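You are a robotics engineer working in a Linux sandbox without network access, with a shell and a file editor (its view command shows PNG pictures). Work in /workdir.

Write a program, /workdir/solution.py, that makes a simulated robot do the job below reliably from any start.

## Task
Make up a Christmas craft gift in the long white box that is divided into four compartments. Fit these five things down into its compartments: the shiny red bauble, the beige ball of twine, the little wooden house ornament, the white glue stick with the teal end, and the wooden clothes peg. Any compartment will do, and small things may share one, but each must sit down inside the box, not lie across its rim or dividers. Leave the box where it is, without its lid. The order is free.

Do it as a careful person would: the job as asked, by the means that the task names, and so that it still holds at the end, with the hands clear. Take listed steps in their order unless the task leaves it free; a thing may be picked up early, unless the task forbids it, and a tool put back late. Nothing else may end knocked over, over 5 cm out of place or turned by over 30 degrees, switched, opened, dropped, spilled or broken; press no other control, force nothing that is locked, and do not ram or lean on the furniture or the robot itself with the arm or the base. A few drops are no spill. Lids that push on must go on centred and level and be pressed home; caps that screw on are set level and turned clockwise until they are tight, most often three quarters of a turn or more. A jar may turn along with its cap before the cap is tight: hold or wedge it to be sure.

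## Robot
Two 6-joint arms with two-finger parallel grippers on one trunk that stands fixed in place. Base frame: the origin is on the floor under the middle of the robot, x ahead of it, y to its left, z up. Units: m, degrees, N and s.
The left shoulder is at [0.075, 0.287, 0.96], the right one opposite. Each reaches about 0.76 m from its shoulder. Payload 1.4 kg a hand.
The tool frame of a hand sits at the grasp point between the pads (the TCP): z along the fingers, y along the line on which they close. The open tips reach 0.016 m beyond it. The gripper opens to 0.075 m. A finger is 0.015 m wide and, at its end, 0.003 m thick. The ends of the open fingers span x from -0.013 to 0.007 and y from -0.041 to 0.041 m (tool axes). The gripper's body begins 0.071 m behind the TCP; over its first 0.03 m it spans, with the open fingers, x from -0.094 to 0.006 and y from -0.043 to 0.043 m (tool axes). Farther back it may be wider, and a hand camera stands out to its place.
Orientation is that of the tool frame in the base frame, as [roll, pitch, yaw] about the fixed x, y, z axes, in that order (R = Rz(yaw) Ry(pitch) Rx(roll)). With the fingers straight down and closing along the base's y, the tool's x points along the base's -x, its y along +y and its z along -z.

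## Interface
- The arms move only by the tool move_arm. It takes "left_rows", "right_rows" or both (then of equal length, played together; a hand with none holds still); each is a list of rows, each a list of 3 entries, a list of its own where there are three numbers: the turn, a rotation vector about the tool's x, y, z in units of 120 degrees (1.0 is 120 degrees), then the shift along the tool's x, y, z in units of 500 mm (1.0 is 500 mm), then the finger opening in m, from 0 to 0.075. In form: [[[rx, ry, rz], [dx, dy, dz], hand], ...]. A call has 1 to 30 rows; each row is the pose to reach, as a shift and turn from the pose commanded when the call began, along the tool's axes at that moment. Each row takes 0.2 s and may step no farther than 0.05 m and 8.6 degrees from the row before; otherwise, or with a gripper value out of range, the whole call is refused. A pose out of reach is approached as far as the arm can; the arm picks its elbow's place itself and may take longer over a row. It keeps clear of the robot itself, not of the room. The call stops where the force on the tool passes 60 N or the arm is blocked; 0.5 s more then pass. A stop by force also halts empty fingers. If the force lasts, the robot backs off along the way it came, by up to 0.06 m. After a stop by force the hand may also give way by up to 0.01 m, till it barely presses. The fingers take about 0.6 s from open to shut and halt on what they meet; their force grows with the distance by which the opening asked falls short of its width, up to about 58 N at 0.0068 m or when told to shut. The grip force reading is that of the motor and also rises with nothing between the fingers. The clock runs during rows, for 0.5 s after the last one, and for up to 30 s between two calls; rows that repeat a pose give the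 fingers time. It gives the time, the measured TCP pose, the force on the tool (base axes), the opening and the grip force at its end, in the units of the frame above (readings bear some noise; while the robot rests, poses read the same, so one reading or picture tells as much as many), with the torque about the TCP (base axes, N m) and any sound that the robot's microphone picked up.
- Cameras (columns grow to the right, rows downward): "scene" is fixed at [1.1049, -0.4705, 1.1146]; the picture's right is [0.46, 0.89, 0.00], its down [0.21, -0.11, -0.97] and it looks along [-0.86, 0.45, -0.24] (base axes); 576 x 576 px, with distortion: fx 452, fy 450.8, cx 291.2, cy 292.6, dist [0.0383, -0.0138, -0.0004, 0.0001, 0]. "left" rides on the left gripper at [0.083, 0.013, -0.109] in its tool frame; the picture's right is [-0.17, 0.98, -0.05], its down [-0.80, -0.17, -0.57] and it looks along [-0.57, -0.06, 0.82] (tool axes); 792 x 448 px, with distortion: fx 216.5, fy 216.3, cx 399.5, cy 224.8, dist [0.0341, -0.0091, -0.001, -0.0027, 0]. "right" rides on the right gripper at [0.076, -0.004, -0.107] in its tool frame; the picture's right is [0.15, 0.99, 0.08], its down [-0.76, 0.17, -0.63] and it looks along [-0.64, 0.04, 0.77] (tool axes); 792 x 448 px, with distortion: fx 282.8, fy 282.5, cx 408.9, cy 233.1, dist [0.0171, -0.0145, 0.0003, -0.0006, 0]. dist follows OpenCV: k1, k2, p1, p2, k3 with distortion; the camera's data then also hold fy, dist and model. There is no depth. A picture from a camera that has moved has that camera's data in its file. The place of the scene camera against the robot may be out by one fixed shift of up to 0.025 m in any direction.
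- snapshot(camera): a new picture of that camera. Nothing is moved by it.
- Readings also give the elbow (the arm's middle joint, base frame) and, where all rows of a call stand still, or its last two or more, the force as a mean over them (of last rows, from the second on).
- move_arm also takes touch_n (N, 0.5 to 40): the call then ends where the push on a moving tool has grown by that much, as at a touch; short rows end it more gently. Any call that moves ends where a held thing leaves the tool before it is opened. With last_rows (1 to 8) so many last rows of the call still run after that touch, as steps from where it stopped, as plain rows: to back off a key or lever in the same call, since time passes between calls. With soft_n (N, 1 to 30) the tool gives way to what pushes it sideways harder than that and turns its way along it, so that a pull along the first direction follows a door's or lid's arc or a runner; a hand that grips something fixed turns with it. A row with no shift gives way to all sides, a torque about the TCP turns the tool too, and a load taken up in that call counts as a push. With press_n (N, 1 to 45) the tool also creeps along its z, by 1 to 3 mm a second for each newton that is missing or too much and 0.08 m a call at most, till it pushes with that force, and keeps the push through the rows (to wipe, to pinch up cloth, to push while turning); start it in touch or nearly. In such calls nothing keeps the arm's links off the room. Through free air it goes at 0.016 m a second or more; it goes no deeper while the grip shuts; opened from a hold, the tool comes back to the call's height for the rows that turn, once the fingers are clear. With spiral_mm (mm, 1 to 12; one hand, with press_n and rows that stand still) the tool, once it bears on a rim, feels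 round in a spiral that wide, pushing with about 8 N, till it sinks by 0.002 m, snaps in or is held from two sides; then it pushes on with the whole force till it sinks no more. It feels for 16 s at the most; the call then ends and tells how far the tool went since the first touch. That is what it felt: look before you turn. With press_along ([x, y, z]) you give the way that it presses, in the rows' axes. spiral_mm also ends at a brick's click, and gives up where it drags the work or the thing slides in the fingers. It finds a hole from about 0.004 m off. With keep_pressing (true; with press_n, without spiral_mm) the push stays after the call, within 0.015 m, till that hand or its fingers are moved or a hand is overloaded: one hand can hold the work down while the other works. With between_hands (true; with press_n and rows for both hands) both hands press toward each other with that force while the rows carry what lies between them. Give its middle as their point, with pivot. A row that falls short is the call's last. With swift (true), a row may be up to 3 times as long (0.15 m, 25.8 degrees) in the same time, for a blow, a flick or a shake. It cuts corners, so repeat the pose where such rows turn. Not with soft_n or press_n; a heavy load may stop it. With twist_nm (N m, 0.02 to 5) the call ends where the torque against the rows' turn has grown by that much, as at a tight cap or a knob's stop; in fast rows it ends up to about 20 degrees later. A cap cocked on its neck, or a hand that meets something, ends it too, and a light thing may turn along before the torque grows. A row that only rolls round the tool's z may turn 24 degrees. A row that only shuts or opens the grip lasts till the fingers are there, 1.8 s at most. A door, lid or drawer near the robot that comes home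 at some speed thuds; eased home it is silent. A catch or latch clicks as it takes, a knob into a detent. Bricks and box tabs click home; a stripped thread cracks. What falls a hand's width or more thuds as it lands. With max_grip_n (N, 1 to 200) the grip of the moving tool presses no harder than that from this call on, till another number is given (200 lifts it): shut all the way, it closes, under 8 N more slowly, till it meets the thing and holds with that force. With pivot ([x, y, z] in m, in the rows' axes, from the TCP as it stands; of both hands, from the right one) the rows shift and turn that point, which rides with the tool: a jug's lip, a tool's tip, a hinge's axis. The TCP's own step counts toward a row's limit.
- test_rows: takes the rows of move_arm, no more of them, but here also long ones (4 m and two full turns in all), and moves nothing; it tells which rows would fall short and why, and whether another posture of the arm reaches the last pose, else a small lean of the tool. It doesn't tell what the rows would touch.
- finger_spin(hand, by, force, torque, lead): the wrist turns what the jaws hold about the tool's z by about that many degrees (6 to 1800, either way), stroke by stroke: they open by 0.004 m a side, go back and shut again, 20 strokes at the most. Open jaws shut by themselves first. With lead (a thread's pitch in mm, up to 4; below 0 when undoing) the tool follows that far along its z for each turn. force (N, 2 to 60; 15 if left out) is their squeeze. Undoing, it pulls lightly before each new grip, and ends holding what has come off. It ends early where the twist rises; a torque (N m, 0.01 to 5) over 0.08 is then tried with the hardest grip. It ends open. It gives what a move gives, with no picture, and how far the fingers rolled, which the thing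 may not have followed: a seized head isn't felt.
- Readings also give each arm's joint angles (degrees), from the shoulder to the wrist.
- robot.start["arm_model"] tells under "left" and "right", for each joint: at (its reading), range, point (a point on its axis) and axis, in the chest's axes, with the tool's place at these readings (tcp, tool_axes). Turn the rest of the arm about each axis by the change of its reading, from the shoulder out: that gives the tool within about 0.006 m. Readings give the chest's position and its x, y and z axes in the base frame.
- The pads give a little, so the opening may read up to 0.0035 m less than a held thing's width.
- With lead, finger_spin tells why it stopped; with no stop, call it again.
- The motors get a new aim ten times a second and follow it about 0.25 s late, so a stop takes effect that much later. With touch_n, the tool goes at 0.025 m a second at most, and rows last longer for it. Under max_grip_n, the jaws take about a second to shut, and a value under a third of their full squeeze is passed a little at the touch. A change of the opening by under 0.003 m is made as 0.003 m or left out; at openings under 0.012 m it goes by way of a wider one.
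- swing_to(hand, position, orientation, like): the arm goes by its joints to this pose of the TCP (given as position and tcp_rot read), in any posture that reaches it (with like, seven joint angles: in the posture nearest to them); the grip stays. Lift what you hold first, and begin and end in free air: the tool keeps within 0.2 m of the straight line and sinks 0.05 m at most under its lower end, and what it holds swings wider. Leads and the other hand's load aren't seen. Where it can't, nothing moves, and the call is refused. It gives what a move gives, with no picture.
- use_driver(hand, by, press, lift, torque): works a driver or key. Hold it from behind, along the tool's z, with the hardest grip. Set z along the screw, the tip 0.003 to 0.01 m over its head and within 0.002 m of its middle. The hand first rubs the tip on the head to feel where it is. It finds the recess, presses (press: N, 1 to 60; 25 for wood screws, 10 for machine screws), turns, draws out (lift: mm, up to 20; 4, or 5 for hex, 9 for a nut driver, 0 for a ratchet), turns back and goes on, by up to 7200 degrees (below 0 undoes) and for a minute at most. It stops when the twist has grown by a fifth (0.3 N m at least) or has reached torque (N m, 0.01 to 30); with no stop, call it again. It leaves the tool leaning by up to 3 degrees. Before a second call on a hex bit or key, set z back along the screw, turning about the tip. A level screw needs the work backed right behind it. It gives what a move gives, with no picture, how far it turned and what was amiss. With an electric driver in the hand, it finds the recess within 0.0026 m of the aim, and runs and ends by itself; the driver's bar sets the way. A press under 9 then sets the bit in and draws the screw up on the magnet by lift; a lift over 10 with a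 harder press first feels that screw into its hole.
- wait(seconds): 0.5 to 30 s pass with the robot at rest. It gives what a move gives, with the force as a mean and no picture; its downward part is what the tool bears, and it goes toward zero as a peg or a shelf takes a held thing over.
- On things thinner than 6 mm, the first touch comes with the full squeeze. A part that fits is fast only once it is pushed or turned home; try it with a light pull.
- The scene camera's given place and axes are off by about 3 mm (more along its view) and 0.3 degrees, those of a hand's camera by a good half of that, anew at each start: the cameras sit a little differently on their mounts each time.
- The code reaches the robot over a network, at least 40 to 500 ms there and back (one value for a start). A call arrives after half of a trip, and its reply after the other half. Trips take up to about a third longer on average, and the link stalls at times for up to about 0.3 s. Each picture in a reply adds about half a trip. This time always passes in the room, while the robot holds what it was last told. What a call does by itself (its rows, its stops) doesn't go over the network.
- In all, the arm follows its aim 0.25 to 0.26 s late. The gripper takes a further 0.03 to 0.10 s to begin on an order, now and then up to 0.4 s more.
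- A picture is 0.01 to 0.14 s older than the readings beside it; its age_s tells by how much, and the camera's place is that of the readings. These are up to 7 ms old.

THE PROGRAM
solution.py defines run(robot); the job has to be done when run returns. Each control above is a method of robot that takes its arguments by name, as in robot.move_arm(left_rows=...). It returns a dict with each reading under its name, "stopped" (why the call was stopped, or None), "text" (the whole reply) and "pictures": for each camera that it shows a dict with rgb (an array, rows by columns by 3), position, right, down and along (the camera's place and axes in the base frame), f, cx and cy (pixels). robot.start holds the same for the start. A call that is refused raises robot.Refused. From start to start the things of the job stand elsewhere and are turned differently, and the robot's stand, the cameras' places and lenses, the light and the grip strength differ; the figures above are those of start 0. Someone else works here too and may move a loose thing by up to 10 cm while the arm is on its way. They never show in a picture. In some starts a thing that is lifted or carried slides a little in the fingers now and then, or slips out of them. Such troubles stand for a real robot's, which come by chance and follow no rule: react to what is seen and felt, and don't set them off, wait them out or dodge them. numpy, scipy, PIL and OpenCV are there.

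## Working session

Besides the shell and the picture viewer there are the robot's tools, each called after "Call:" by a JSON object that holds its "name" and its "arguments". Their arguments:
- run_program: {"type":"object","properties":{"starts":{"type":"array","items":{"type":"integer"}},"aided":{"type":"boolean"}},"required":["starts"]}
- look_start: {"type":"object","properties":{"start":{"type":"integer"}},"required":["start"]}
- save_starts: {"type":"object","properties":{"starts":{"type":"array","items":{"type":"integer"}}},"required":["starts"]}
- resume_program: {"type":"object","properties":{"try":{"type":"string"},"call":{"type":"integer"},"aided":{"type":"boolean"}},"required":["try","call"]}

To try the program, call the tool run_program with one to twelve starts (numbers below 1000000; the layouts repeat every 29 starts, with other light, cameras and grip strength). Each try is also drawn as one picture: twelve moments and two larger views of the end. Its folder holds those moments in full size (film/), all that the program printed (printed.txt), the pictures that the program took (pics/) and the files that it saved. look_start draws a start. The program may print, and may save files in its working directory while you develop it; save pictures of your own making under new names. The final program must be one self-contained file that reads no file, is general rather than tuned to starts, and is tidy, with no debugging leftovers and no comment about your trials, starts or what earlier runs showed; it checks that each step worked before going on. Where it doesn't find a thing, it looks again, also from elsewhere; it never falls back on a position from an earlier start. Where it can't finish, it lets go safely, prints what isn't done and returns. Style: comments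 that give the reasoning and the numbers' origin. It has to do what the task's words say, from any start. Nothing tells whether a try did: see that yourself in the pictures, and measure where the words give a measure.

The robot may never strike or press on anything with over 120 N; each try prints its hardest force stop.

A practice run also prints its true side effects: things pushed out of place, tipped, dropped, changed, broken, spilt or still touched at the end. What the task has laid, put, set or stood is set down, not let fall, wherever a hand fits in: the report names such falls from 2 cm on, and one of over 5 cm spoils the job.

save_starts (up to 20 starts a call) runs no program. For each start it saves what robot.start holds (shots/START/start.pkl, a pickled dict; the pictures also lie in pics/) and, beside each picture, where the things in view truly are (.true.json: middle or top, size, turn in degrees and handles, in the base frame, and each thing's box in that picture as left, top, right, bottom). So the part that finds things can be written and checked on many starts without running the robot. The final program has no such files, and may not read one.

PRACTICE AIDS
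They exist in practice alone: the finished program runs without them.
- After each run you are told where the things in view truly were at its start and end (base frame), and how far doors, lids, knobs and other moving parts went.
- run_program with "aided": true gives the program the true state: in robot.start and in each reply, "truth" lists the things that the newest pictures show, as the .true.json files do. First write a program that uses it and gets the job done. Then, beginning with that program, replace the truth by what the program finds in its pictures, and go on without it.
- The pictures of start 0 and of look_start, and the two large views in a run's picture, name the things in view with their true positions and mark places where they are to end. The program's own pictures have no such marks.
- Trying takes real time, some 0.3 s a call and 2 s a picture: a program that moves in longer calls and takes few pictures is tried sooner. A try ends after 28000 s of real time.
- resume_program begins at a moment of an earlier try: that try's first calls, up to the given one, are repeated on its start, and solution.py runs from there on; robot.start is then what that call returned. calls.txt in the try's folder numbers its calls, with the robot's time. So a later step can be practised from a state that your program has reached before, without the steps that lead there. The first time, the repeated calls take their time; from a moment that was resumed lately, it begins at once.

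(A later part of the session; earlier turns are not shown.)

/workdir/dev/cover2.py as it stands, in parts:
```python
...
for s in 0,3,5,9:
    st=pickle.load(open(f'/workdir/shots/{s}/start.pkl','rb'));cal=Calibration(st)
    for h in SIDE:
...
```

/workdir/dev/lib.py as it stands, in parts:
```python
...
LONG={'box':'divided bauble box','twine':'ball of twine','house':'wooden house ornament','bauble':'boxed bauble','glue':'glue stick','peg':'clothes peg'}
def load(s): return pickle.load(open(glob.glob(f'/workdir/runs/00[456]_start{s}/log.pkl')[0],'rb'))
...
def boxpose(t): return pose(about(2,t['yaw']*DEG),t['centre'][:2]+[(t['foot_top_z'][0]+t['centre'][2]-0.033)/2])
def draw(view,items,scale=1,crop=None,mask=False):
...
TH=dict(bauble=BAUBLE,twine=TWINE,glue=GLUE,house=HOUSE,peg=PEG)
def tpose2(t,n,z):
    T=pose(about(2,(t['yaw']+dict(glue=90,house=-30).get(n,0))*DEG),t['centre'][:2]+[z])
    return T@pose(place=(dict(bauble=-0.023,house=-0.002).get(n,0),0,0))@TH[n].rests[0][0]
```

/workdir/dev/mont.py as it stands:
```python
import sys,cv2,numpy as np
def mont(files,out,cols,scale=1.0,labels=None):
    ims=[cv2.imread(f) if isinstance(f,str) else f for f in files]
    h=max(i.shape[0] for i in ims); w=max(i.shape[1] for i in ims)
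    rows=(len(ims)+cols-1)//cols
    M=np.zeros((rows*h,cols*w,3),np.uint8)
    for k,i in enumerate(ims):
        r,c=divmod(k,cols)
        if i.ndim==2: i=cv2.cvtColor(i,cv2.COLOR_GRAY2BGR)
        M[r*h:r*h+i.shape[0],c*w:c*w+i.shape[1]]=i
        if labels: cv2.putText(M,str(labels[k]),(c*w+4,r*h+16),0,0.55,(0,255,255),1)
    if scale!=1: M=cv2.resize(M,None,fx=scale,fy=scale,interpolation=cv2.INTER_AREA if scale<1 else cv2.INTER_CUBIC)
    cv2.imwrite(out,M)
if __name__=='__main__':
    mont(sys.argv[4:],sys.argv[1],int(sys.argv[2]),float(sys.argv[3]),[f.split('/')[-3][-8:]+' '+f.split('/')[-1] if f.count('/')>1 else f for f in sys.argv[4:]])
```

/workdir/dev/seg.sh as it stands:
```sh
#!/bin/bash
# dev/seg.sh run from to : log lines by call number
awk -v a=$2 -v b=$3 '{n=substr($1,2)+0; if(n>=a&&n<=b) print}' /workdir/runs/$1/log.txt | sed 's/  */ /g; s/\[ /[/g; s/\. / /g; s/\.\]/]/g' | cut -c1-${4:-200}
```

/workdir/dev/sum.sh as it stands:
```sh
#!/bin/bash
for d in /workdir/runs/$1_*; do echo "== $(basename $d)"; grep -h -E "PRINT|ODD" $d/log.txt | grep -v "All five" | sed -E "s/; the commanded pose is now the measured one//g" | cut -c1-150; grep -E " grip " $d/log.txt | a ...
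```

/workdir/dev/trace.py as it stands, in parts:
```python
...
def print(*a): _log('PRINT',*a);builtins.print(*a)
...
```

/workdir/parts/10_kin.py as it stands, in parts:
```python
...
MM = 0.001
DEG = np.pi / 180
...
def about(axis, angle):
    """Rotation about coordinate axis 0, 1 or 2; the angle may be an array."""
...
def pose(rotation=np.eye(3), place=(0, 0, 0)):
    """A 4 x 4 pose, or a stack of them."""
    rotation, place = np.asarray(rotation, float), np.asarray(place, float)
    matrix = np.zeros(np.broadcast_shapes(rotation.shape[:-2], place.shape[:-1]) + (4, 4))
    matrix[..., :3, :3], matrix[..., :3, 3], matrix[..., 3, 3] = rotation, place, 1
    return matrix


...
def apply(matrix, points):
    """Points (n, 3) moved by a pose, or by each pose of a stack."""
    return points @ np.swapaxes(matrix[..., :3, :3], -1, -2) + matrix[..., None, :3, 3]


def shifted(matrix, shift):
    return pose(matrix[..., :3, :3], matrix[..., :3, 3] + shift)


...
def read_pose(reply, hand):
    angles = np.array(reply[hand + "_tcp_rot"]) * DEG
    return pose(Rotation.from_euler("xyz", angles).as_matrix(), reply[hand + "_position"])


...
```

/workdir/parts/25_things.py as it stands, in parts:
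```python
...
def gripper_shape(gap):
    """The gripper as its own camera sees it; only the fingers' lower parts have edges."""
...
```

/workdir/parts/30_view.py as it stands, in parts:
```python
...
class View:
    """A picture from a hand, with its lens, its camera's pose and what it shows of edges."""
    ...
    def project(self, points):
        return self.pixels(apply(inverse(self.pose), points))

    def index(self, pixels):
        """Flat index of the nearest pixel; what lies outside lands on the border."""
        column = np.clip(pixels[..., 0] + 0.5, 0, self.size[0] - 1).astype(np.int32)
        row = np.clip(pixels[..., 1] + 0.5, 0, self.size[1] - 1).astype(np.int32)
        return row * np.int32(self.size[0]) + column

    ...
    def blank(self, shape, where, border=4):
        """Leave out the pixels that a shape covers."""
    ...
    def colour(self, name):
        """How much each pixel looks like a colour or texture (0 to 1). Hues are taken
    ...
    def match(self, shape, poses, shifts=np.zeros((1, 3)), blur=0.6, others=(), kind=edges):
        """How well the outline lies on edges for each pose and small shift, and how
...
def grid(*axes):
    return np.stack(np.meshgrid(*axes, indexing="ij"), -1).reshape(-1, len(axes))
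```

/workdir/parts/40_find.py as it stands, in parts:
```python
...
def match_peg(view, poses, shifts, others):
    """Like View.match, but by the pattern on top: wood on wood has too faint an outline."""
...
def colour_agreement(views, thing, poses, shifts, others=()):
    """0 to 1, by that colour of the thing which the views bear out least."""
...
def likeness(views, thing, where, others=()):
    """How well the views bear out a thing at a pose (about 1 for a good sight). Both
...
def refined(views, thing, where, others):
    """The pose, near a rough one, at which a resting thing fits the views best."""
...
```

Call:
{"name": "run_program", "arguments": {"starts": [100,101,102,103,104,105]}}

```text
start 100: the program ran to its end; ended at 516 s after 234 calls; force stops 0; side effects: none; picture: runs/021_start100/film.png
truly, at the start (base frame, m): boxed bauble middle [0.448, -0.266, 0.783], turned -92.0 degrees; divided bauble box middle [0.626, -0.064, 0.785], turned -178.0 degrees; ball of twine middle [0.427, 0.277, 0.781], turned -159.0 degrees; wooden house ornament middle [0.63, 0.107, 0.798], turned 73.0 degrees; glue stick middle [0.58, -0.285, 0.764], turned -74.0 degrees; clothes peg middle [0.495, -0.189, 0.757], turned 162.0 degrees
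truly, at the end (base frame, m): boxed bauble middle [0.656, -0.061, 0.782], turned 4.0 degrees; divided bauble box middle [0.626, -0.064, 0.785], turned -178.0 degrees; ball of twine middle [0.526, -0.096, 0.785], turned 150.0 degrees; wooden house ornament middle [0.521, -0.036, 0.802], turned 125.0 degrees; glue stick middle [0.599, -0.067, 0.768], turned 9.0 degrees; clothes peg middle [0.618, -0.041, 0.761], turned 92.0 degrees
truly, parts that move: left table drawer slides from 0 (shut) to 320 (open) mm: 0 at the start, 0 to 0 on the way, 0 at the end; right table drawer slides from 0 (shut) to 320 (open) mm: 0 at the start, 0 to 0 on the way, 0 at the end; green fold-out ornament cover turns from 0 (shut) to 355 (open) degrees: -0 at the start, -0 to -0 on the way, -0 at the end; brown fold-out ornament cover turns from 0 (shut) to 355 (open) degrees: 354.7 at the start, 354.7 to 354.7 on the way, 354.7 at the end
The ball of twine: it is not where it was.
All five things sit in the box's compartments.

start 101: the program ran to its end; ended at 565 s after 289 calls; force stops 0; side effects: none; picture: runs/021_start101/film.png
truly, at the start (base frame, m): boxed bauble middle [0.433, -0.224, 0.783], turned -94.0 degrees; divided bauble box middle [0.537, -0.064, 0.784], turned -177.0 degrees; ball of twine middle [0.509, 0.354, 0.781], turned -133.0 degrees; wooden house ornament middle [0.605, 0.179, 0.797], turned 113.0 degrees; glue stick middle [0.557, -0.247, 0.763], turned -79.0 degrees; clothes peg middle [0.357, -0.228, 0.756], turned -97.0 degrees
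truly, at the end (base frame, m): boxed bauble middle [0.642, -0.064, 0.78], turned 148.0 degrees; divided bauble box middle [0.542, -0.066, 0.784], turned -177.0 degrees; ball of twine middle [0.577, -0.082, 0.785], turned 159.0 degrees; wooden house ornament middle [0.455, -0.066, 0.801], turned 122.0 degrees; glue stick middle [0.511, -0.062, 0.768], turned 2.0 degrees; clothes peg middle [0.432, -0.087, 0.76], turned -82.0 degrees
truly, parts that move: left table drawer slides from 0 (shut) to 320 (open) mm: 0 at the start, 0 to 0 on the way, 0 at the end; right table drawer slides from 0 (shut) to 320 (open) mm: 0 at the start, 0 to 0 on the way, 0 at the end; green fold-out ornament cover turns from 0 (shut) to 355 (open) degrees: -0 at the start, -0 to -0 on the way, -0 at the end; brown fold-out ornament cover turns from 0 (shut) to 355 (open) degrees: 354.7 at the start, 354.7 to 354.7 on the way, 354.7 at the end
The red bauble: it is not where it was.
The red bauble: it is not where it was.
All five things sit in the box's compartments.

start 102: the program ran to its end; ended at 422 s after 234 calls; force stops 0; side effects: none; picture: runs/021_start102/film.png
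truly, at the start (base frame, m): boxed bauble middle [0.513, -0.241, 0.788], turned -86.0 degrees; divided bauble box middle [0.576, -0.06, 0.79], turned 16.0 degrees; ball of twine middle [0.441, 0.353, 0.787], turned -163.0 degrees; wooden house ornament middle [0.594, 0.226, 0.803], turned 26.0 degrees; glue stick middle [0.646, -0.242, 0.769], turned -95.0 degrees; clothes peg middle [0.445, -0.233, 0.762], turned -86.0 degrees
truly, at the end (base frame, m): boxed bauble middle [0.608, -0.044, 0.788], turned 14.0 degrees; divided bauble box middle [0.582, -0.059, 0.79], turned 22.0 degrees; ball of twine middle [0.558, -0.091, 0.791], turned 175.0 degrees; wooden house ornament middle [0.669, -0.017, 0.807], turned 8.0 degrees; glue stick middle [0.478, -0.098, 0.773], turned 28.0 degrees; clothes peg middle [0.496, -0.075, 0.766], turned -48.0 degrees
truly, parts that move: left table drawer slides from 0 (shut) to 320 (open) mm: 0 at the start, 0 to 0 on the way, 0 at the end; right table drawer slides from 0 (shut) to 320 (open) mm: 0 at the start, 0 to 0 on the way, 0 at the end; green fold-out ornament cover turns from 0 (shut) to 355 (open) degrees: -0 at the start, -0 to -0 on the way, -0 at the end; brown fold-out ornament cover turns from 0 (shut) to 355 (open) degrees: 354.6 at the start, 354.6 to 354.6 on the way, 354.6 at the end
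All five things sit in the box's compartments.

start 103: the program ran to its end; ended at 389 s after 211 calls; force stops 0; side effects: none; picture: runs/021_start103/film.png
truly, at the start (base frame, m): boxed bauble middle [0.413, -0.221, 0.783], turned -95.0 degrees; divided bauble box middle [0.439, 0.058, 0.784], turned 92.0 degrees; ball of twine middle [0.504, 0.243, 0.781], turned 137.0 degrees; wooden house ornament middle [0.615, 0.093, 0.797], turned 158.0 degrees; glue stick middle [0.542, -0.242, 0.763], turned -84.0 degrees; clothes peg middle [0.354, -0.146, 0.756], turned -79.0 degrees
truly, at the end (base frame, m): boxed bauble middle [0.435, 0.091, 0.775], turned 76.0 degrees; divided bauble box middle [0.441, 0.057, 0.784], turned 91.0 degrees; ball of twine middle [0.436, 0.157, 0.785], turned 152.0 degrees; wooden house ornament middle [0.399, 0.021, 0.801], turned 116.0 degrees; glue stick middle [0.444, -0.05, 0.768], turned -89.0 degrees; clothes peg middle [0.457, 0.025, 0.76], turned 2.0 degrees
truly, parts that move: left table drawer slides from 0 (shut) to 320 (open) mm: 0 at the start, 0 to 0 on the way, 0 at the end; right table drawer slides from 0 (shut) to 320 (open) mm: 0 at the start, 0 to 0 on the way, 0 at the end; green fold-out ornament cover turns from 0 (shut) to 355 (open) degrees: -0 at the start, -0 to -0 on the way, -0 at the end
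All five things sit in the box's compartments.

start 104: the program ran to its end; ended at 478 s after 219 calls; force stops 0; side effects: none; picture: runs/021_start104/film.png
truly, at the start (base frame, m): boxed bauble middle [0.47, -0.275, 0.795], turned -89.0 degrees; divided bauble box middle [0.607, -0.046, 0.796], turned 128.0 degrees; ball of twine middle [0.451, 0.174, 0.793], turned -170.0 degrees; wooden house ornament middle [0.635, 0.148, 0.81], turned 91.0 degrees; glue stick middle [0.604, -0.305, 0.775], turned -96.0 degrees; clothes peg middle [0.414, -0.122, 0.769], turned -32.0 degrees
truly, at the end (base frame, m): boxed bauble middle [0.666, -0.118, 0.795], turned -66.0 degrees; divided bauble box middle [0.607, -0.048, 0.796], turned 128.0 degrees; ball of twine middle [0.55, 0.033, 0.797], turned -174.0 degrees; wooden house ornament middle [0.58, -0.041, 0.814], turned 66.0 degrees; glue stick middle [0.629, -0.077, 0.78], turned -39.0 degrees; clothes peg middle [0.585, -0.013, 0.773], turned 24.0 degrees
truly, parts that move: left table drawer slides from 0 (shut) to 320 (open) mm: 0 at the start, 0 to 0 on the way, 0 at the end; right table drawer slides from 0 (shut) to 320 (open) mm: 0 at the start, 0 to 0 on the way, 0 at the end; green fold-out ornament cover turns from 0 (shut) to 355 (open) degrees: -0 at the start, -0 to -0 on the way, -0 at the end; brown fold-out ornament cover turns from 0 (shut) to 355 (open) degrees: 354.6 at the start, 354.6 to 354.6 on the way, 354.6 at the end
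All five things sit in the box's compartments.

start 105: the program ran to its end; ended at 450 s after 243 calls; force stops 0; side effects: none; picture: runs/021_start105/film.png
truly, at the start (base frame, m): boxed bauble middle [0.446, -0.286, 0.796], turned -91.0 degrees; divided bauble box middle [0.58, -0.048, 0.797], turned 43.0 degrees; ball of twine middle [0.457, 0.242, 0.794], turned -176.0 degrees; wooden house ornament middle [0.58, 0.168, 0.811], turned -118.0 degrees; glue stick middle [0.58, -0.301, 0.777], turned -108.0 degrees; clothes peg middle [0.39, -0.11, 0.769], turned 149.0 degrees
truly, at the end (base frame, m): boxed bauble middle [0.502, -0.117, 0.803], turned -108.0 degrees; divided bauble box middle [0.577, -0.046, 0.797], turned 46.0 degrees; ball of twine middle [0.591, -0.015, 0.798], turned -179.0 degrees; wooden house ornament middle [0.638, 0.038, 0.815], turned -173.0 degrees; glue stick middle [0.567, -0.067, 0.781], turned -134.0 degrees; clothes peg middle [0.511, -0.142, 0.773], turned -31.0 degrees
truly, parts that move: left table drawer slides from 0 (shut) to 320 (open) mm: 0 at the start, 0 to 0 on the way, 0 at the end; right table drawer slides from 0 (shut) to 320 (open) mm: 0 at the start, 0 to 0 on the way, 0 at the end; green fold-out ornament cover turns from 0 (shut) to 355 (open) degrees: -0 at the start, -0 to -0 on the way, -0 at the end; brown fold-out ornament cover turns from 0 (shut) to 355 (open) degrees: 354.7 at the start, 354.7 to 354.7 on the way, 354.7 at the end
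The ball of twine: the fingers did not get down beside it.
All five things sit in the box's compartments.
```

```bash
cd /workdir && ls runs/021_start100/film; dev/sum.sh 021; for s in 100 101 102 103 104 105; do ls runs/021_start$s/b*.jpg | tail -1; done > /tmp/l.txt; python - <<'E'
import pickle,cv2,numpy as np
ims=[]
for s in range(100,106):
    rec=pickle.load(open(f'/workdir/runs/021_start{s}/rec.pkl','rb'))
    r=[r for r in rec if 'left_position' not in r][-1];(h,p),=r['pictures'].items();im=p['rgb'][...,::-1].copy();cv2.putText(im,str(s),(5,25),0,.9,(0,255,255),2);ims.append(im)
cv2.imwrite('/tmp/m.png',np.vstack([np.hstack(ims[i:i+2]) for i in (0,2,4)]))
E
```

```text
00_0s.png
01_44s.png
02_57s.png
03_136s.png
04_160s.png
05_206s.png
06_228s.png
07_291s.png
08_343s.png
09_415s.png
10_462s.png
11_516s.png
== 021_start100
[144 356s] PRINT The ball of twine: it is not where it was.
0.0/11.5/17.6 19.5/19.2/0.1 15.9/16.3/0.1 0.0/24.4/17.2 32.4/32.2/0.1 28.9/29.2/0.2 0.0/54.0/17.3 65.3/64.8/0.0 0.0/61.1/35.2 72.4/72.9/0.0 0.0/22.2/15.6 30.2/30.0/0.0 26.7/27.8/7.1 30.2/31.8/0.0 28.5/28.9/0.2 
93:stick:0.27 93:stick:0.25 95:peg:0.34 141:twine:0.16 144:twine:0.27 185:house:0.59 185:house:0.59 190:house:0.53 190:house:0.55 231:house:0.40 231:peg:0.20 233:peg:0.29 
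== 021_start101
[107 220s] PRINT The red bauble: it is not where it was.
[146 320s] PRINT The red bauble: it is not where it was.
0.0/11.9/16.1 19.9/20.1/0.0 16.8/17.2/0.1 0.0/24.4/15.7 32.4/32.3/0.2 29.0/29.4/0.1 0.0/53.8/16.2 65.1/65.0/0.0 0.0/61.1/33.3 72.4/71.9/0.0 0.0/47.5/16.9 58.8/58.4/0.1 
91:stick:0.47 91:stick:0.47 100:bauble:0.37 103:bauble:0.29 103:bauble:0.30 107:bauble:0.53 110:bauble:0.60 112:bauble:0.59 114:bauble:0.54 114:bauble:0.56 114:bauble:0.56 139:bauble:0.24 142:bauble:0.36 142:bauble:0.42 144:bauble:0.48 144:bauble:0.48 146:bauble:0.50 146:bauble:0.52 146:bauble:0.44 149:bauble:0.40 149:bauble:0.43 151:bauble:0.43 151:bauble:0.31 160:bauble:0.44 163:bauble:0.45 163:bauble:0.45 165:bauble:0.34 165:bauble:0.33 172:bauble:0.33 202:bauble:0.35 202:bauble:0.36 204:bauble:0.46 204:bauble:0.46 206:bauble:0.46 206:bauble:0.50 206:bauble:0.42 206:bauble:0.34 206:bauble:0.46 284:peg:0.42 286:bauble:0.26 
== 021_start102
0.0/10.7/27.0 18.7/18.7/0.0 15.4/15.7/0.1 0.0/24.1/16.5 32.1/32.1/0.1 28.8/29.1/0.0 0.0/53.8/16.8 65.1/64.8/0.0 0.0/61.1/33.4 72.4/72.1/0.1 0.0/22.2/16.6 30.2/30.2/0.1 26.9/27.2/0.0 
91:peg:0.50 93:peg:0.52 231:peg:0.00 
== 021_start103
0.0/11.5/19.4 19.5/19.2/0.1 15.9/15.4/0.1 0.0/24.1/15.9 32.1/30.1/0.1 26.8/27.3/0.2 0.0/53.9/15.9 65.2/64.8/0.0 0.0/60.9/33.1 72.2/71.7/0.1 0.0/22.4/16.8 33.7/33.3/0.0 
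203:house:0.30 203:house:0.40 206:house:0.40 
== 021_start104
0.0/11.6/18.6 19.6/19.4/0.0 16.1/16.7/0.1 0.0/24.1/17.8 31.5/31.6/0.0 28.3/28.6/0.0 0.0/53.7/16.5 65.0/64.9/0.8 0.0/60.9/34.7 72.2/72.1/0.0 0.0/47.6/16.8 58.6/58.5/0.1 
63:stick:0.51 90:stick:0.55 90:stick:0.57 214:house:0.57 214:house:0.57 216:peg:0.22 218:peg:0.50 
== 021_start105
[152 313s] PRINT The ball of twine: the fingers did not get down beside it.
0.0/11.4/21.0 19.4/19.6/0.1 16.3/16.5/0.1 0.0/24.2/16.3 32.0/31.9/0.0 28.6/29.0/0.0 0.0/53.9/16.0 65.2/64.9/0.0 0.0/60.9/32.3 72.2/71.9/0.1 0.0/22.2/16.2 30.4/30.4/0.0 27.1/27.5/0.1 
55:peg:0.47 55:peg:0.47 132:bauble:0.57 132:bauble:0.57 134:peg:0.50 136:peg:0.53 203:house:0.55 203:house:0.57 236:peg:0.00 238:peg:0.57 240:bauble:0.52 
```

View /tmp/m.png

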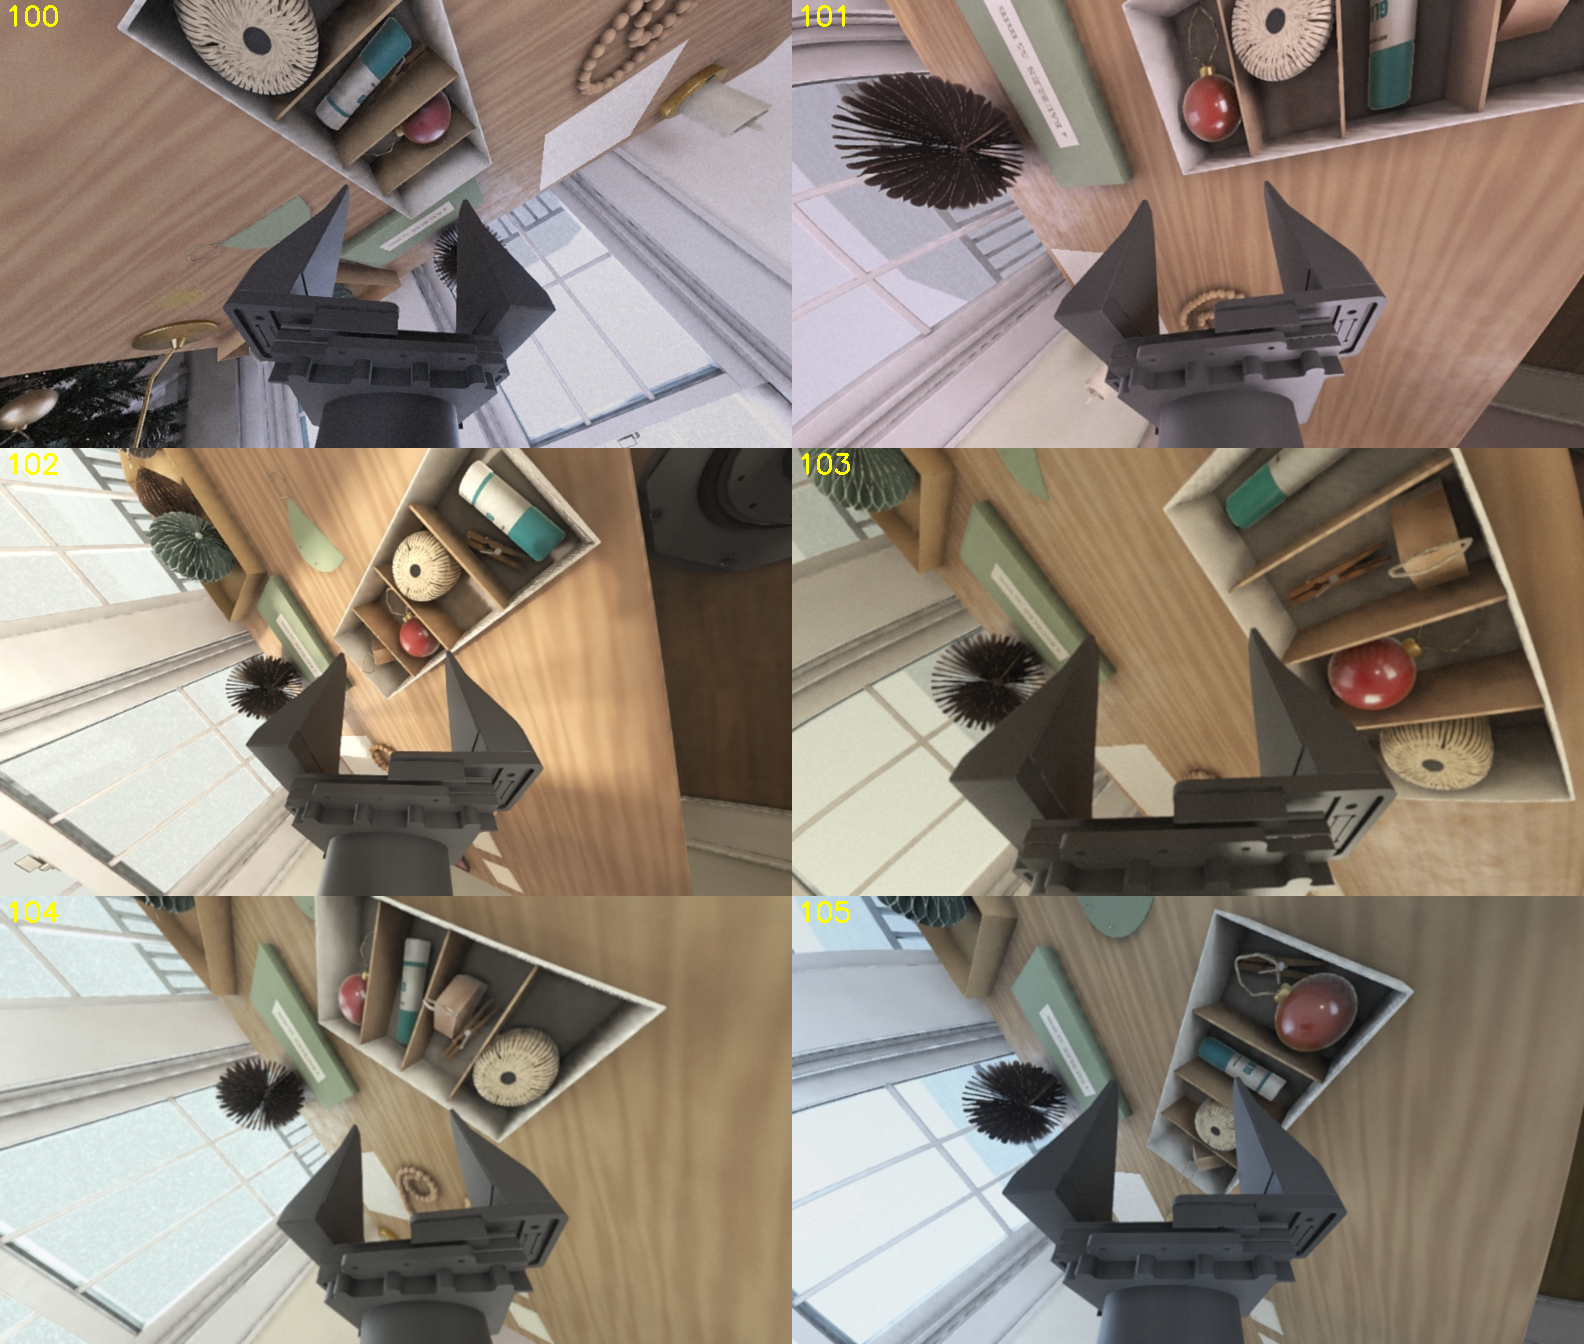

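```bash
cd /workdir && dev/seg.sh 021_start101 0 210 170 | grep -E "find red"; python dev/mont.py /tmp/m.png 2 0.6 runs/021_start101/f100.jpg runs/021_start101/f103.jpg runs/021_start101/f139.jpg runs/021_start101/f172.jpg
```

```text
[17 37s] find red bauble [8, 6, 4, 2, 17, 15, 13, 11] () -> 0.77 [-108.7 -131.6 24.7] rpy[-1 -11 -96] 14s
[95 198s] find red bauble [95] (0.02, 0.45) -> 0.92 [-104 -129.3 23.1] rpy[3 -7 -94] 2s
[95 198s] find red bauble [95] (0.02, 0.45) -> 0.92 [-104 -129.3 23.2] rpy[2 -7 -95] 2s
[100 209s] find red bauble [100] (0.02, 0.45) -> 0.37 [-104.1 -129.3 23.2] rpy[2 -7 -95] 0s
[103 214s] find red bauble [103] (0.042, 0.75) -> 0.29 [-104.1 -129.3 23.2] rpy[2 -7 -95] 0s
[103 214s] find red bauble [103] (0.126, 0.75) -> 0.30 [-104.1 -129.3 23.2] rpy[2 -7 -95] 0s
[105 216s] find red bauble [105] (0.042, 0.75) -> 0.68 [-104.1 -129.3 23.2] rpy[2 -7 -95] 0s
[105 216s] find red bauble [105] (0.126, 0.75) -> 0.70 [-104.1 -129.3 23.2] rpy[2 -7 -95] 0s
[107 220s] find red bauble [107] (0.042, 0.75) -> 0.67 [-104 -129.4 23.2] rpy[2 -7 -95] 0s
[107 220s] find red bauble [107] (0.126, 0.75) -> 0.62 [-104 -129.4 23.2] rpy[2 -7 -95] 0s
[107 220s] find red bauble [103, 105, 107] (0.168,) -> 0.53 [-104 -129.4 23.2] rpy[2 -7 -95] 1s
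[110 225s] find red bauble [110] (0.042, 0.75) -> 0.63 [-104 -129.4 23.2] rpy[2 -7 -95] 0s
[110 225s] find red bauble [110] (0.126, 0.75) -> 0.60 [-104 -129.4 23.2] rpy[2 -7 -95] 0s
[112 228s] find red bauble [112] (0.042, 0.75) -> 0.59 [-104.1 -129.5 23.2] rpy[2 -7 -95] 0s
[112 228s] find red bauble [112] (0.126, 0.75) -> 0.62 [-104.1 -129.5 23.2] rpy[2 -7 -95] 0s
[114 231s] find red bauble [114] (0.042, 0.75) -> 0.54 [-104.1 -129.4 23.2] rpy[2 -7 -95] 0s
[114 231s] find red bauble [114] (0.126, 0.75) -> 0.56 [-104.1 -129.4 23.2] rpy[2 -7 -95] 0s
[114 231s] find red bauble [110, 112, 114] (0.168,) -> 0.56 [-104.1 -129.4 23.2] rpy[2 -7 -95] 0s
[132 265s] find red bauble [123, 121, 119, 117, 132, 130, 128, 126] () -> 0.86 [-107.1 -130.7 24.9] rpy[1 -12 -96] 20s
[134 298s] find red bauble [134] (0.02, 0.45) -> 0.79 [-102.9 -128.5 24 ] rpy[5 -9 -97] 2s
[134 298s] find red bauble [134] (0.02, 0.45) -> 0.77 [-102.6 -128.1 23.7] rpy[0 -4 -91] 2s
[139 309s] find red bauble [139] (0.02, 0.45) -> 0.24 [-102.6 -128.2 23.7] rpy[0 -4 -91] 0s
[142 314s] find red bauble [142] (0.042, 0.75) -> 0.36 [-102.6 -128.1 23.7] rpy[0 -4 -91] 0s
[142 314s] find red bauble [142] (0.126, 0.75) -> 0.42 [-102.6 -128.1 23.7] rpy[0 -4 -91] 0s
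[144 318s] find red bauble [144] (0.042, 0.75) -> 0.48 [-102.6 -128.1 23.7] rpy[0 -4 -91] 0s
[144 318s] find red bauble [144] (0.126, 0.75) -> 0.48 [-102.6 -128.1 23.7] rpy[0 -4 -91] 0s
[146 320s] find red bauble [146] (0.042, 0.75) -> 0.50 [-102.5 -128 23.7] rpy[0 -4 -91] 0s
[146 320s] find red bauble [146] (0.126, 0.75) -> 0.52 [-102.5 -128 23.7] rpy[0 -4 -91] 0s
[146 320s] find red bauble [142, 144, 146] (0.168,) -> 0.44 [-102.5 -128 23.7] rpy[0 -4 -91] 0s
[149 325s] find red bauble [149] (0.042, 0.75) -> 0.40 [-102.5 -128 23.7] rpy[0 -4 -91] 0s
[149 325s] find red bauble [149] (0.126, 0.75) -> 0.43 [-102.5 -128 23.7] rpy[0 -4 -91] 0s
[151 328s] find red bauble [151] (0.042, 0.75) -> 0.43 [-102.5 -128 23.7] rpy[0 -4 -91] 0s
[151 328s] find red bauble [151] (0.126, 0.75) -> 0.31 [-102.5 -128 23.7] rpy[0 -4 -91] 0s
[153 331s] find red bauble [153] (0.042, 0.75) -> 0.82 [-105.6 -127.7 22.6] rpy[4 -6 -96] 2s
[155 346s] find red bauble [155] (0.02, 0.45) -> 0.73 [-102.7 -128.1 23.2] rpy[3 -6 -95] 2s
[155 346s] find red bauble [155] (0.02, 0.45) -> 0.75 [-102.5 -127.8 23 ] rpy[1 -7 -96] 2s
[160 356s] find red bauble [160] (0.02, 0.45) -> 0.44 [-102.5 -127.8 23 ] rpy[1 -7 -96] 0s
[163 361s] find red bauble [163] (0.042, 0.75) -> 0.45 [-102.5 -127.8 23 ] rpy[1 -7 -96] 0s
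[163 361s] find red bauble [163] (0.126, 0.75) -> 0.45 [-102.5 -127.8 23 ] rpy[1 -7 -96] 0s
[165 364s] find red bauble [165] (0.042, 0.75) -> 0.34 [-102.4 -127.8 23 ] rpy[1 -7 -96] 0s
[165 364s] find red bauble [165] (0.126, 0.75) -> 0.33 [-102.4 -127.8 23 ] rpy[1 -7 -96] 0s
[167 367s] find red bauble [167] (0.042, 0.75) -> 0.78 [-103.6 -132.4 20.1] rpy[4 -12 -97] 2s
[172 377s] find red bauble [172] (0.02, 0.45) -> 0.33 [-103.6 -132.3 20.1] rpy[4 -12 -97] 0s
[202 419s] find red bauble [202] (0.042, 0.75) -> 0.35 [102.5 18.6 43.6] rpy[8 19 -99] 0s
[202 419s] find red bauble [202] (0.126, 0.75) -> 0.36 [102.5 18.6 43.6] rpy[8 19 -99] 0s
[204 424s] find red bauble [204] (0.042, 0.75) -> 0.46 [102.5 18.6 43.6] rpy[8 19 -99] 0s
[204 424s] find red bauble [204] (0.126, 0.75) -> 0.46 [102.5 18.6 43.6] rpy[8 19 -99] 0s
[206 427s] find red bauble [206] (0.042, 0.75) -> 0.46 [102.5 18.6 43.6] rpy[8 19 -99] 0s
[206 427s] find red bauble [206] (0.126, 0.75) -> 0.50 [102.5 18.6 43.6] rpy[8 19 -99] 0s
[206 427s] find red bauble [202, 204, 206] (0.168,) -> 0.42 [102.5 18.6 43.6] rpy[8 19 -99] 0s
[206 427s] find red bauble [202] (0.02, 0.45) -> 0.34 [102.5 18.6 43.6] rpy[8 19 -99] 0s
[206 427s] find red bauble [204] (0.02, 0.45) -> 0.46 [101.9 20.9 29.9] rpy[-5 8 -94] 2s
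```

View /tmp/m.png

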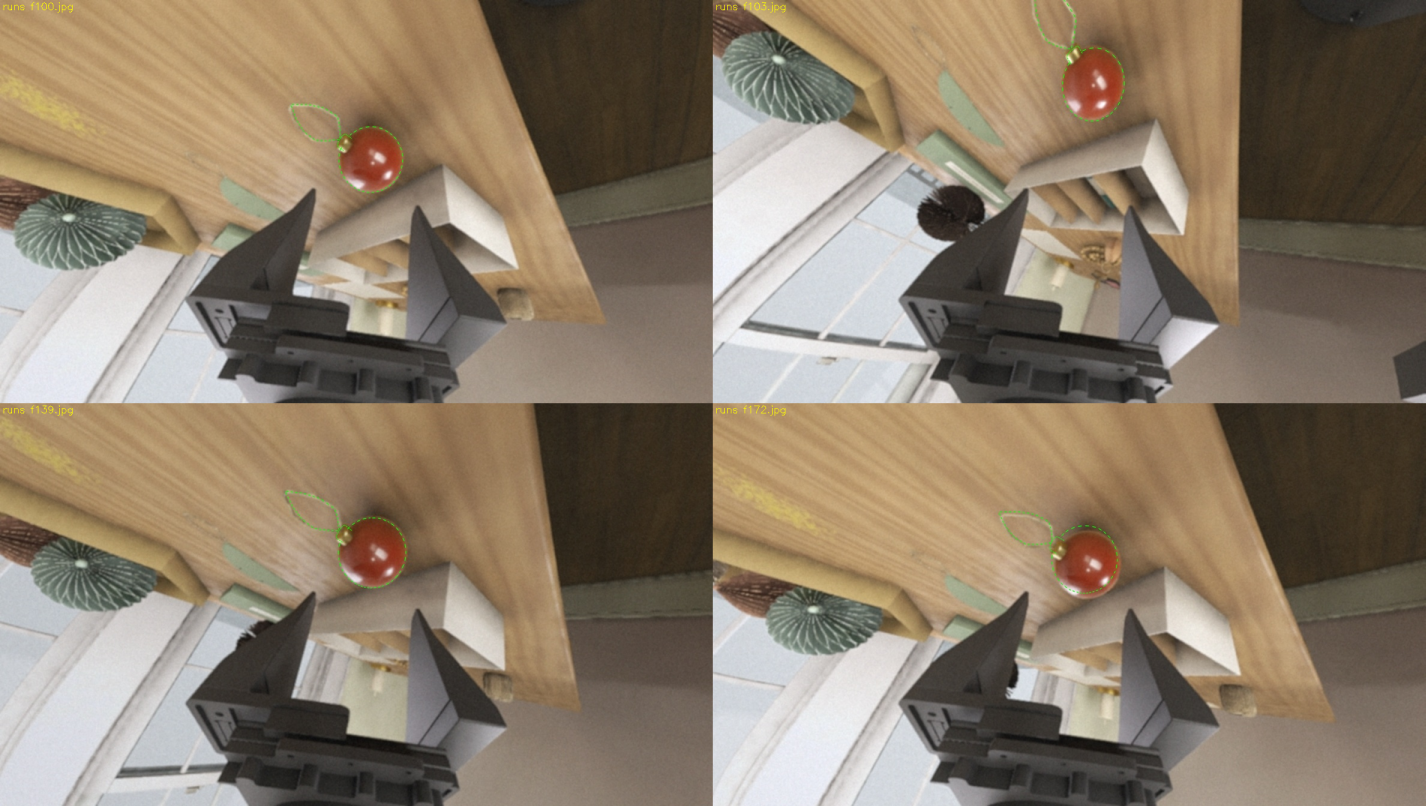

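Call:
{"name": "save_starts", "arguments": {"starts": [5000,5001,5002,5003,5004,5005,5006,5007,5008,5009,5010,5011,5012,5013,5014,5015,5016,5017,5018,5019]}}

```text
shots/5000: start.pkl, pics/000_scene.true.json, pics/000_right.true.json, pics/000_left.true.json
shots/5001: start.pkl, pics/000_scene.true.json, pics/000_right.true.json, pics/000_left.true.json
shots/5002: start.pkl, pics/000_scene.true.json, pics/000_right.true.json, pics/000_left.true.json
shots/5003: start.pkl, pics/000_scene.true.json, pics/000_right.true.json, pics/000_left.true.json
shots/5004: start.pkl, pics/000_scene.true.json, pics/000_right.true.json, pics/000_left.true.json
shots/5005: start.pkl, pics/000_scene.true.json, pics/000_right.true.json, pics/000_left.true.json
shots/5006: start.pkl, pics/000_scene.true.json, pics/000_right.true.json, pics/000_left.true.json
shots/5007: start.pkl, pics/000_scene.true.json, pics/000_right.true.json, pics/000_left.true.json
shots/5008: start.pkl, pics/000_scene.true.json, pics/000_right.true.json, pics/000_left.true.json
shots/5009: start.pkl, pics/000_scene.true.json, pics/000_right.true.json, pics/000_left.true.json
shots/5010: start.pkl, pics/000_scene.true.json, pics/000_right.true.json, pics/000_left.true.json
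shots/5011: start.pkl, pics/000_scene.true.json, pics/000_right.true.json, pics/000_left.true.json
shots/5012: start.pkl, pics/000_scene.true.json, pics/000_right.true.json, pics/000_left.true.json
shots/5013: start.pkl, pics/000_scene.true.json, pics/000_right.true.json, pics/000_left.true.json
shots/5014: start.pkl, pics/000_scene.true.json, pics/000_right.true.json, pics/000_left.true.json
shots/5015: start.pkl, pics/000_scene.true.json, pics/000_right.true.json, pics/000_left.true.json
shots/5016: start.pkl, pics/000_scene.true.json, pics/000_right.true.json, pics/000_left.true.json
shots/5017: start.pkl, pics/000_scene.true.json, pics/000_right.true.json, pics/000_left.true.json
shots/5018: start.pkl, pics/000_scene.true.json, pics/000_right.true.json, pics/000_left.true.json
shots/5019: start.pkl, pics/000_scene.true.json, pics/000_right.true.json, pics/000_left.true.json
```

```bash
cd /workdir && ls shots/0 shots/0/pics; python -c "
import json;d=json.load(open('shots/0/pics/000_right.true.json'));print(str(d)[:900])"; df -h /workdir | tail -1
```

```text
shots/0:
pics
start.pkl

shots/0/pics:
000_left.json
000_left.png
000_left.true.json
000_right.json
000_right.png
000_right.true.json
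000_scene.json
000_scene.png
000_scene.true.json
{'time_s': 0.0, 'things': [{'name': 'boxed bauble', 'centre': [0.416, -0.256, 0.796], 'size': [0.055, 0.055, 0.102], 'yaw': -89.0, 'tilt': 80, 'foot_top_z': [0.76, 0.832], 'box': [511, 218, 573, 255]}, {'name': 'divided bauble box', 'centre': [0.465, 0.026, 0.797], 'size': [0.27, 0.13, 0.066], 'yaw': -166.0, 'tilt': 0, 'foot_top_z': [0.764, 0.83], 'box': [606, 208, 806, 349]}, {'name': 'ball of twine', 'centre': [0.371, 0.247, 0.794], 'size': [0.062, 0.062, 0.059], 'yaw': -153.0, 'tilt': 0, 'foot_top_z': [0.764, 0.824], 'box': [807, 243, 865, 294]}, {'name': 'wooden house ornament', 'centre': [0.542, 0.308, 0.811], 'size': [0.055, 0.045, 0.095], 'yaw': -156.0, 'tilt': 5, 'foot_top_z': [0.76, 0.861], 'box': [751, 313, 805, 367]}, {'name': 'glue stick', 'centre': [0.547, -0.267, 0.777], 'size': [0.025, 0.024, 0.097], 'yaw': -83.0, 'tilt': 90, 'foot_top_z': [0.762, 0.792]}, {'name': 'clothe
/dev/vda        252G   11G   71G  14% /
```

Call:
{"name": "save_starts", "arguments": {"starts": [5020,5021,5022,5023,5024,5025,5026,5027,5028,5029,5030,5031,5032,5033,5034,5035,5036,5037,5038,5039]}}

```text
shots/5020: start.pkl, pics/000_scene.true.json, pics/000_right.true.json, pics/000_left.true.json
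shots/5021: start.pkl, pics/000_scene.true.json, pics/000_right.true.json, pics/000_left.true.json
shots/5022: start.pkl, pics/000_scene.true.json, pics/000_right.true.json, pics/000_left.true.json
shots/5023: start.pkl, pics/000_scene.true.json, pics/000_right.true.json, pics/000_left.true.json
shots/5024: start.pkl, pics/000_scene.true.json, pics/000_right.true.json, pics/000_left.true.json
shots/5025: start.pkl, pics/000_scene.true.json, pics/000_right.true.json, pics/000_left.true.json
shots/5026: start.pkl, pics/000_scene.true.json, pics/000_right.true.json, pics/000_left.true.json
shots/5027: start.pkl, pics/000_scene.true.json, pics/000_right.true.json, pics/000_left.true.json
shots/5028: start.pkl, pics/000_scene.true.json, pics/000_right.true.json, pics/000_left.true.json
shots/5029: start.pkl, pics/000_scene.true.json, pics/000_right.true.json, pics/000_left.true.json
shots/5030: start.pkl, pics/000_scene.true.json, pics/000_right.true.json, pics/000_left.true.json
shots/5031: start.pkl, pics/000_scene.true.json, pics/000_right.true.json, pics/000_left.true.json
shots/5032: start.pkl, pics/000_scene.true.json, pics/000_right.true.json, pics/000_left.true.json
shots/5033: start.pkl, pics/000_scene.true.json, pics/000_right.true.json, pics/000_left.true.json
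shots/5034: start.pkl, pics/000_scene.true.json, pics/000_right.true.json, pics/000_left.true.json
shots/5035: start.pkl, pics/000_scene.true.json, pics/000_right.true.json, pics/000_left.true.json
shots/5036: start.pkl, pics/000_scene.true.json, pics/000_right.true.json, pics/000_left.true.json
shots/5037: start.pkl, pics/000_scene.true.json, pics/000_right.true.json, pics/000_left.true.json
shots/5038: start.pkl, pics/000_scene.true.json, pics/000_right.true.json, pics/000_left.true.json
shots/5039: start.pkl, pics/000_scene.true.json, pics/000_right.true.json, pics/000_left.true.json
```

```bash
cd /workdir/dev && cat > col1.py <<'E'
from lib import *
import json
def logs_of(v):
    logs=np.log(cv2.GaussianBlur(v.rgb.astype(np.float32),(0,0),.8)+4);red,blue=logs[...,0]-logs[...,1],logs[...,2]-logs[...,1];light=logs.mean(-1)
    t=v.usable>0;t&=light>np.percentile(light[t],25);t&=red-blue>np.median((red-blue)[t])
    return red-np.median(red[t]),blue-np.median(blue[t]),(np.median(red[t]),np.median(blue[t]))
out=[]
S=sorted(int(os.path.basename(d)) for d in glob.glob('/workdir/shots/*'))
for s in S[int(sys.argv[1])::2]:
    st=pickle.load(open(f'/workdir/shots/{s}/start.pkl','rb'));tr={}
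    for c in 'scene','left','right': tr.update({t['name']:t for t in json.load(open(f'/workdir/shots/{s}/pics/000_{c}.true.json'))['things']})
    z=boxpose(tr[LONG['box']])[2,3]
    for h,names in ('right',('bauble','glue','peg')),('left',('twine','house')):
        v=View(st['pictures'][h]);v.blank(gripper_shape(.075),read_pose(st,h));P0=v.pose;r,b,tab=logs_of(v)
        for n in names:
            if LONG[n] not in tr: continue
            T=tpose2(tr[LONG[n]],n,z);th=TH[n];best=(0,)
            R={'bauble':2,'twine':2}.get(n,1)
            for m in grid(*[np.arange(-R,R+1)*.03]*2,[0]):
                sh=grid(*[np.arange(-7,8)*2*MM]*2,[0]);P=pose(about(2,np.arange(-6,7,3)*DEG)@T[:3,:3],T[:3,3]+m)
                sc=(match_peg(v,P,sh,[])[0] if n=='peg' else v.match(th.body,P,sh,1.2)[0])*(0.3+colour_agreement([v],th,P,sh));k,j=np.unravel_index(sc.argmax(),sc.shape)
                if sc[k,j]>best[0]: best=sc[k,j],shifted(P[k],sh[j])
            if len(best)<2: continue
            W=refined([v],th,best[1],[])
            if R==2: v.pose=shifted(P0,(T-W)[:3,3]);W=shifted(W,(T-W)[:3,3])
            cols={c:np.c_[r.ravel()[i],b.ravel()[i],v.colour(c)[i]] for c,p in th.colours.items() for i in [v.index(v.project(apply(W,p)))]}
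            e,seen=np.ravel(v.match(th.body,W[None],blur=.8))
            out.append(dict(s=s,h=h,n=n,cols=cols,tab=tab,edge=e/th.outline,seen=seen,like=likeness([v],th,W),W=W,pose=v.pose,crop=draw(v,[],2,(v.project(W[None,:3,3])[0],35))))
pickle.dump(out,open(f'/tmp/col{sys.argv[1]}.pkl','wb'))
E
(python col1.py 0 & python col1.py 1; wait) 2>&1 | tail; cat > col2.py <<'E'
from lib import *
D=sorted(sum([pickle.load(open(f'/tmp/col{i}.pkl','rb')) for i in (0,1)],[]),key=lambda d:d['s'])
for n in TH:
    E=[d for d in D if d['n']==n and d['seen']>.9 and (d['edge']>.55 or n=='peg' and d['like']>.5)]
    print(n,len(E),'like',np.percentile([d['like'] for d in E],[0,5,25,50,100]),'table',np.percentile([d['tab'] for d in E],[0,50,100],axis=0).T.ravel())
    for c in TH[n].colours:
        M=np.array([np.r_[np.median(d['cols'][c][:,:2],0),d['cols'][c][:,2].mean()] for d in E]);print('  ',c,'red',np.percentile(M[:,0],[0,5,50,95,100]),'blue',np.percentile(M[:,1],[0,5,50,95,100]),'val',np.percentile(M[:,2],[0,5,25,50]))
        if c not in('spring','slit'): print('      worst',*[f"{E[i]['s']}:{M[i]}" for i in M[:,2].argsort()[:5]])
E
python col2.py
```

```text
bauble 30 like [0.61 0.71 0.99 1.12 1.32] table [ 0.08  0.19  0.31 -0.41 -0.23 -0.14]
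   red red [0.28 0.29 0.4  0.55 0.63] blue [0.11 0.13 0.23 0.3  0.34] val [0.56 0.64 0.73 0.83]
      worst 5013:[0.29 0.22 0.56] 22:[0.4  0.18 0.64] 5007:[0.28 0.19 0.65] 5:[0.39 0.21 0.71] 5010:[0.37 0.26 0.71]
twine 27 like [0.95 1.01 1.11 1.27 1.57] table [ 0.07  0.18  0.32 -0.43 -0.23 -0.04]
   wound red [-0.21 -0.13 -0.08 -0.04 -0.02] blue [-0.01  0.    0.06  0.13  0.18] val [1. 1. 1. 1.]
      worst 38:[-0.04  0.08  1.  ] 0:[-0.07  0.07  1.  ] 4:[-0.08  0.03  1.  ] 1:[-0.06  0.01  1.  ] 9:[-0.02  0.    1.  ]
glue 6 like [0.92 0.92 1.02 1.31 1.4 ] table [ 0.13  0.17  0.26 -0.41 -0.25 -0.14]
   teal red [-0.62 -0.62 -0.57 -0.45 -0.44] blue [0.2  0.2  0.24 0.32 0.33] val [0.81 0.86 1.   1.  ]
      worst 4:[-0.44  0.2   0.81] 12:[-0.56  0.22  1.  ] 33:[-0.57  0.2   1.  ] 5007:[-0.62  0.28  1.  ] 5010:[-0.62  0.33  1.  ]
   white red [-0.2  -0.2  -0.18 -0.14 -0.14] blue [0.18 0.2  0.25 0.33 0.35] val [1. 1. 1. 1.]
      worst 4:[-0.2   0.18  1.  ] 12:[-0.14  0.25  1.  ] 33:[-0.16  0.25  1.  ] 5007:[-0.18  0.26  1.  ] 5010:[-0.19  0.35  1.  ]
house 27 like [0.02 0.13 0.28 0.41 1.13] table [ 0.08  0.21  0.32 -0.43 -0.26 -0.16]
   wood red [-0.13 -0.11 -0.05 -0.    0.  ] blue [-0.03  0.01  0.07  0.15  0.16] val [1. 1. 1. 1.]
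      worst 1:[-0.13  0.02  1.  ] 4:[-0.06  0.09  1.  ] 5:[0.  0.1 1. ] 6:[-0.05  0.09  1.  ] 7:[-0.11  0.1   1.  ]
peg 58 like [0.02 0.08 0.53 0.8  1.13] table [ 0.07  0.19  0.35 -0.41 -0.21 -0.08]
   wood red [-0.19 -0.09  0.    0.04  0.06] blue [-0.17 -0.13 -0.06  0.    0.03] val [0.93 1.   1.   1.  ]
      worst 28:[-0.19 -0.08  0.93] 39:[-0.16 -0.1   0.99] 0:[-0.04 -0.04  1.  ] 1:[-0.1  -0.02  1.  ] 4:[ 0.04 -0.05  1.  ]
   spring red [-0.23 -0.16 -0.08  0.    0.12] blue [-0.2  -0.06  0.1   0.2   0.22] val [0.   0.   0.32 0.91]
   slit red [-0.09 -0.04  0.05  0.15  0.2 ] blue [-0.43 -0.24 -0.12 -0.05  0.01] val [0.55 0.94 1.   1.  ]
```

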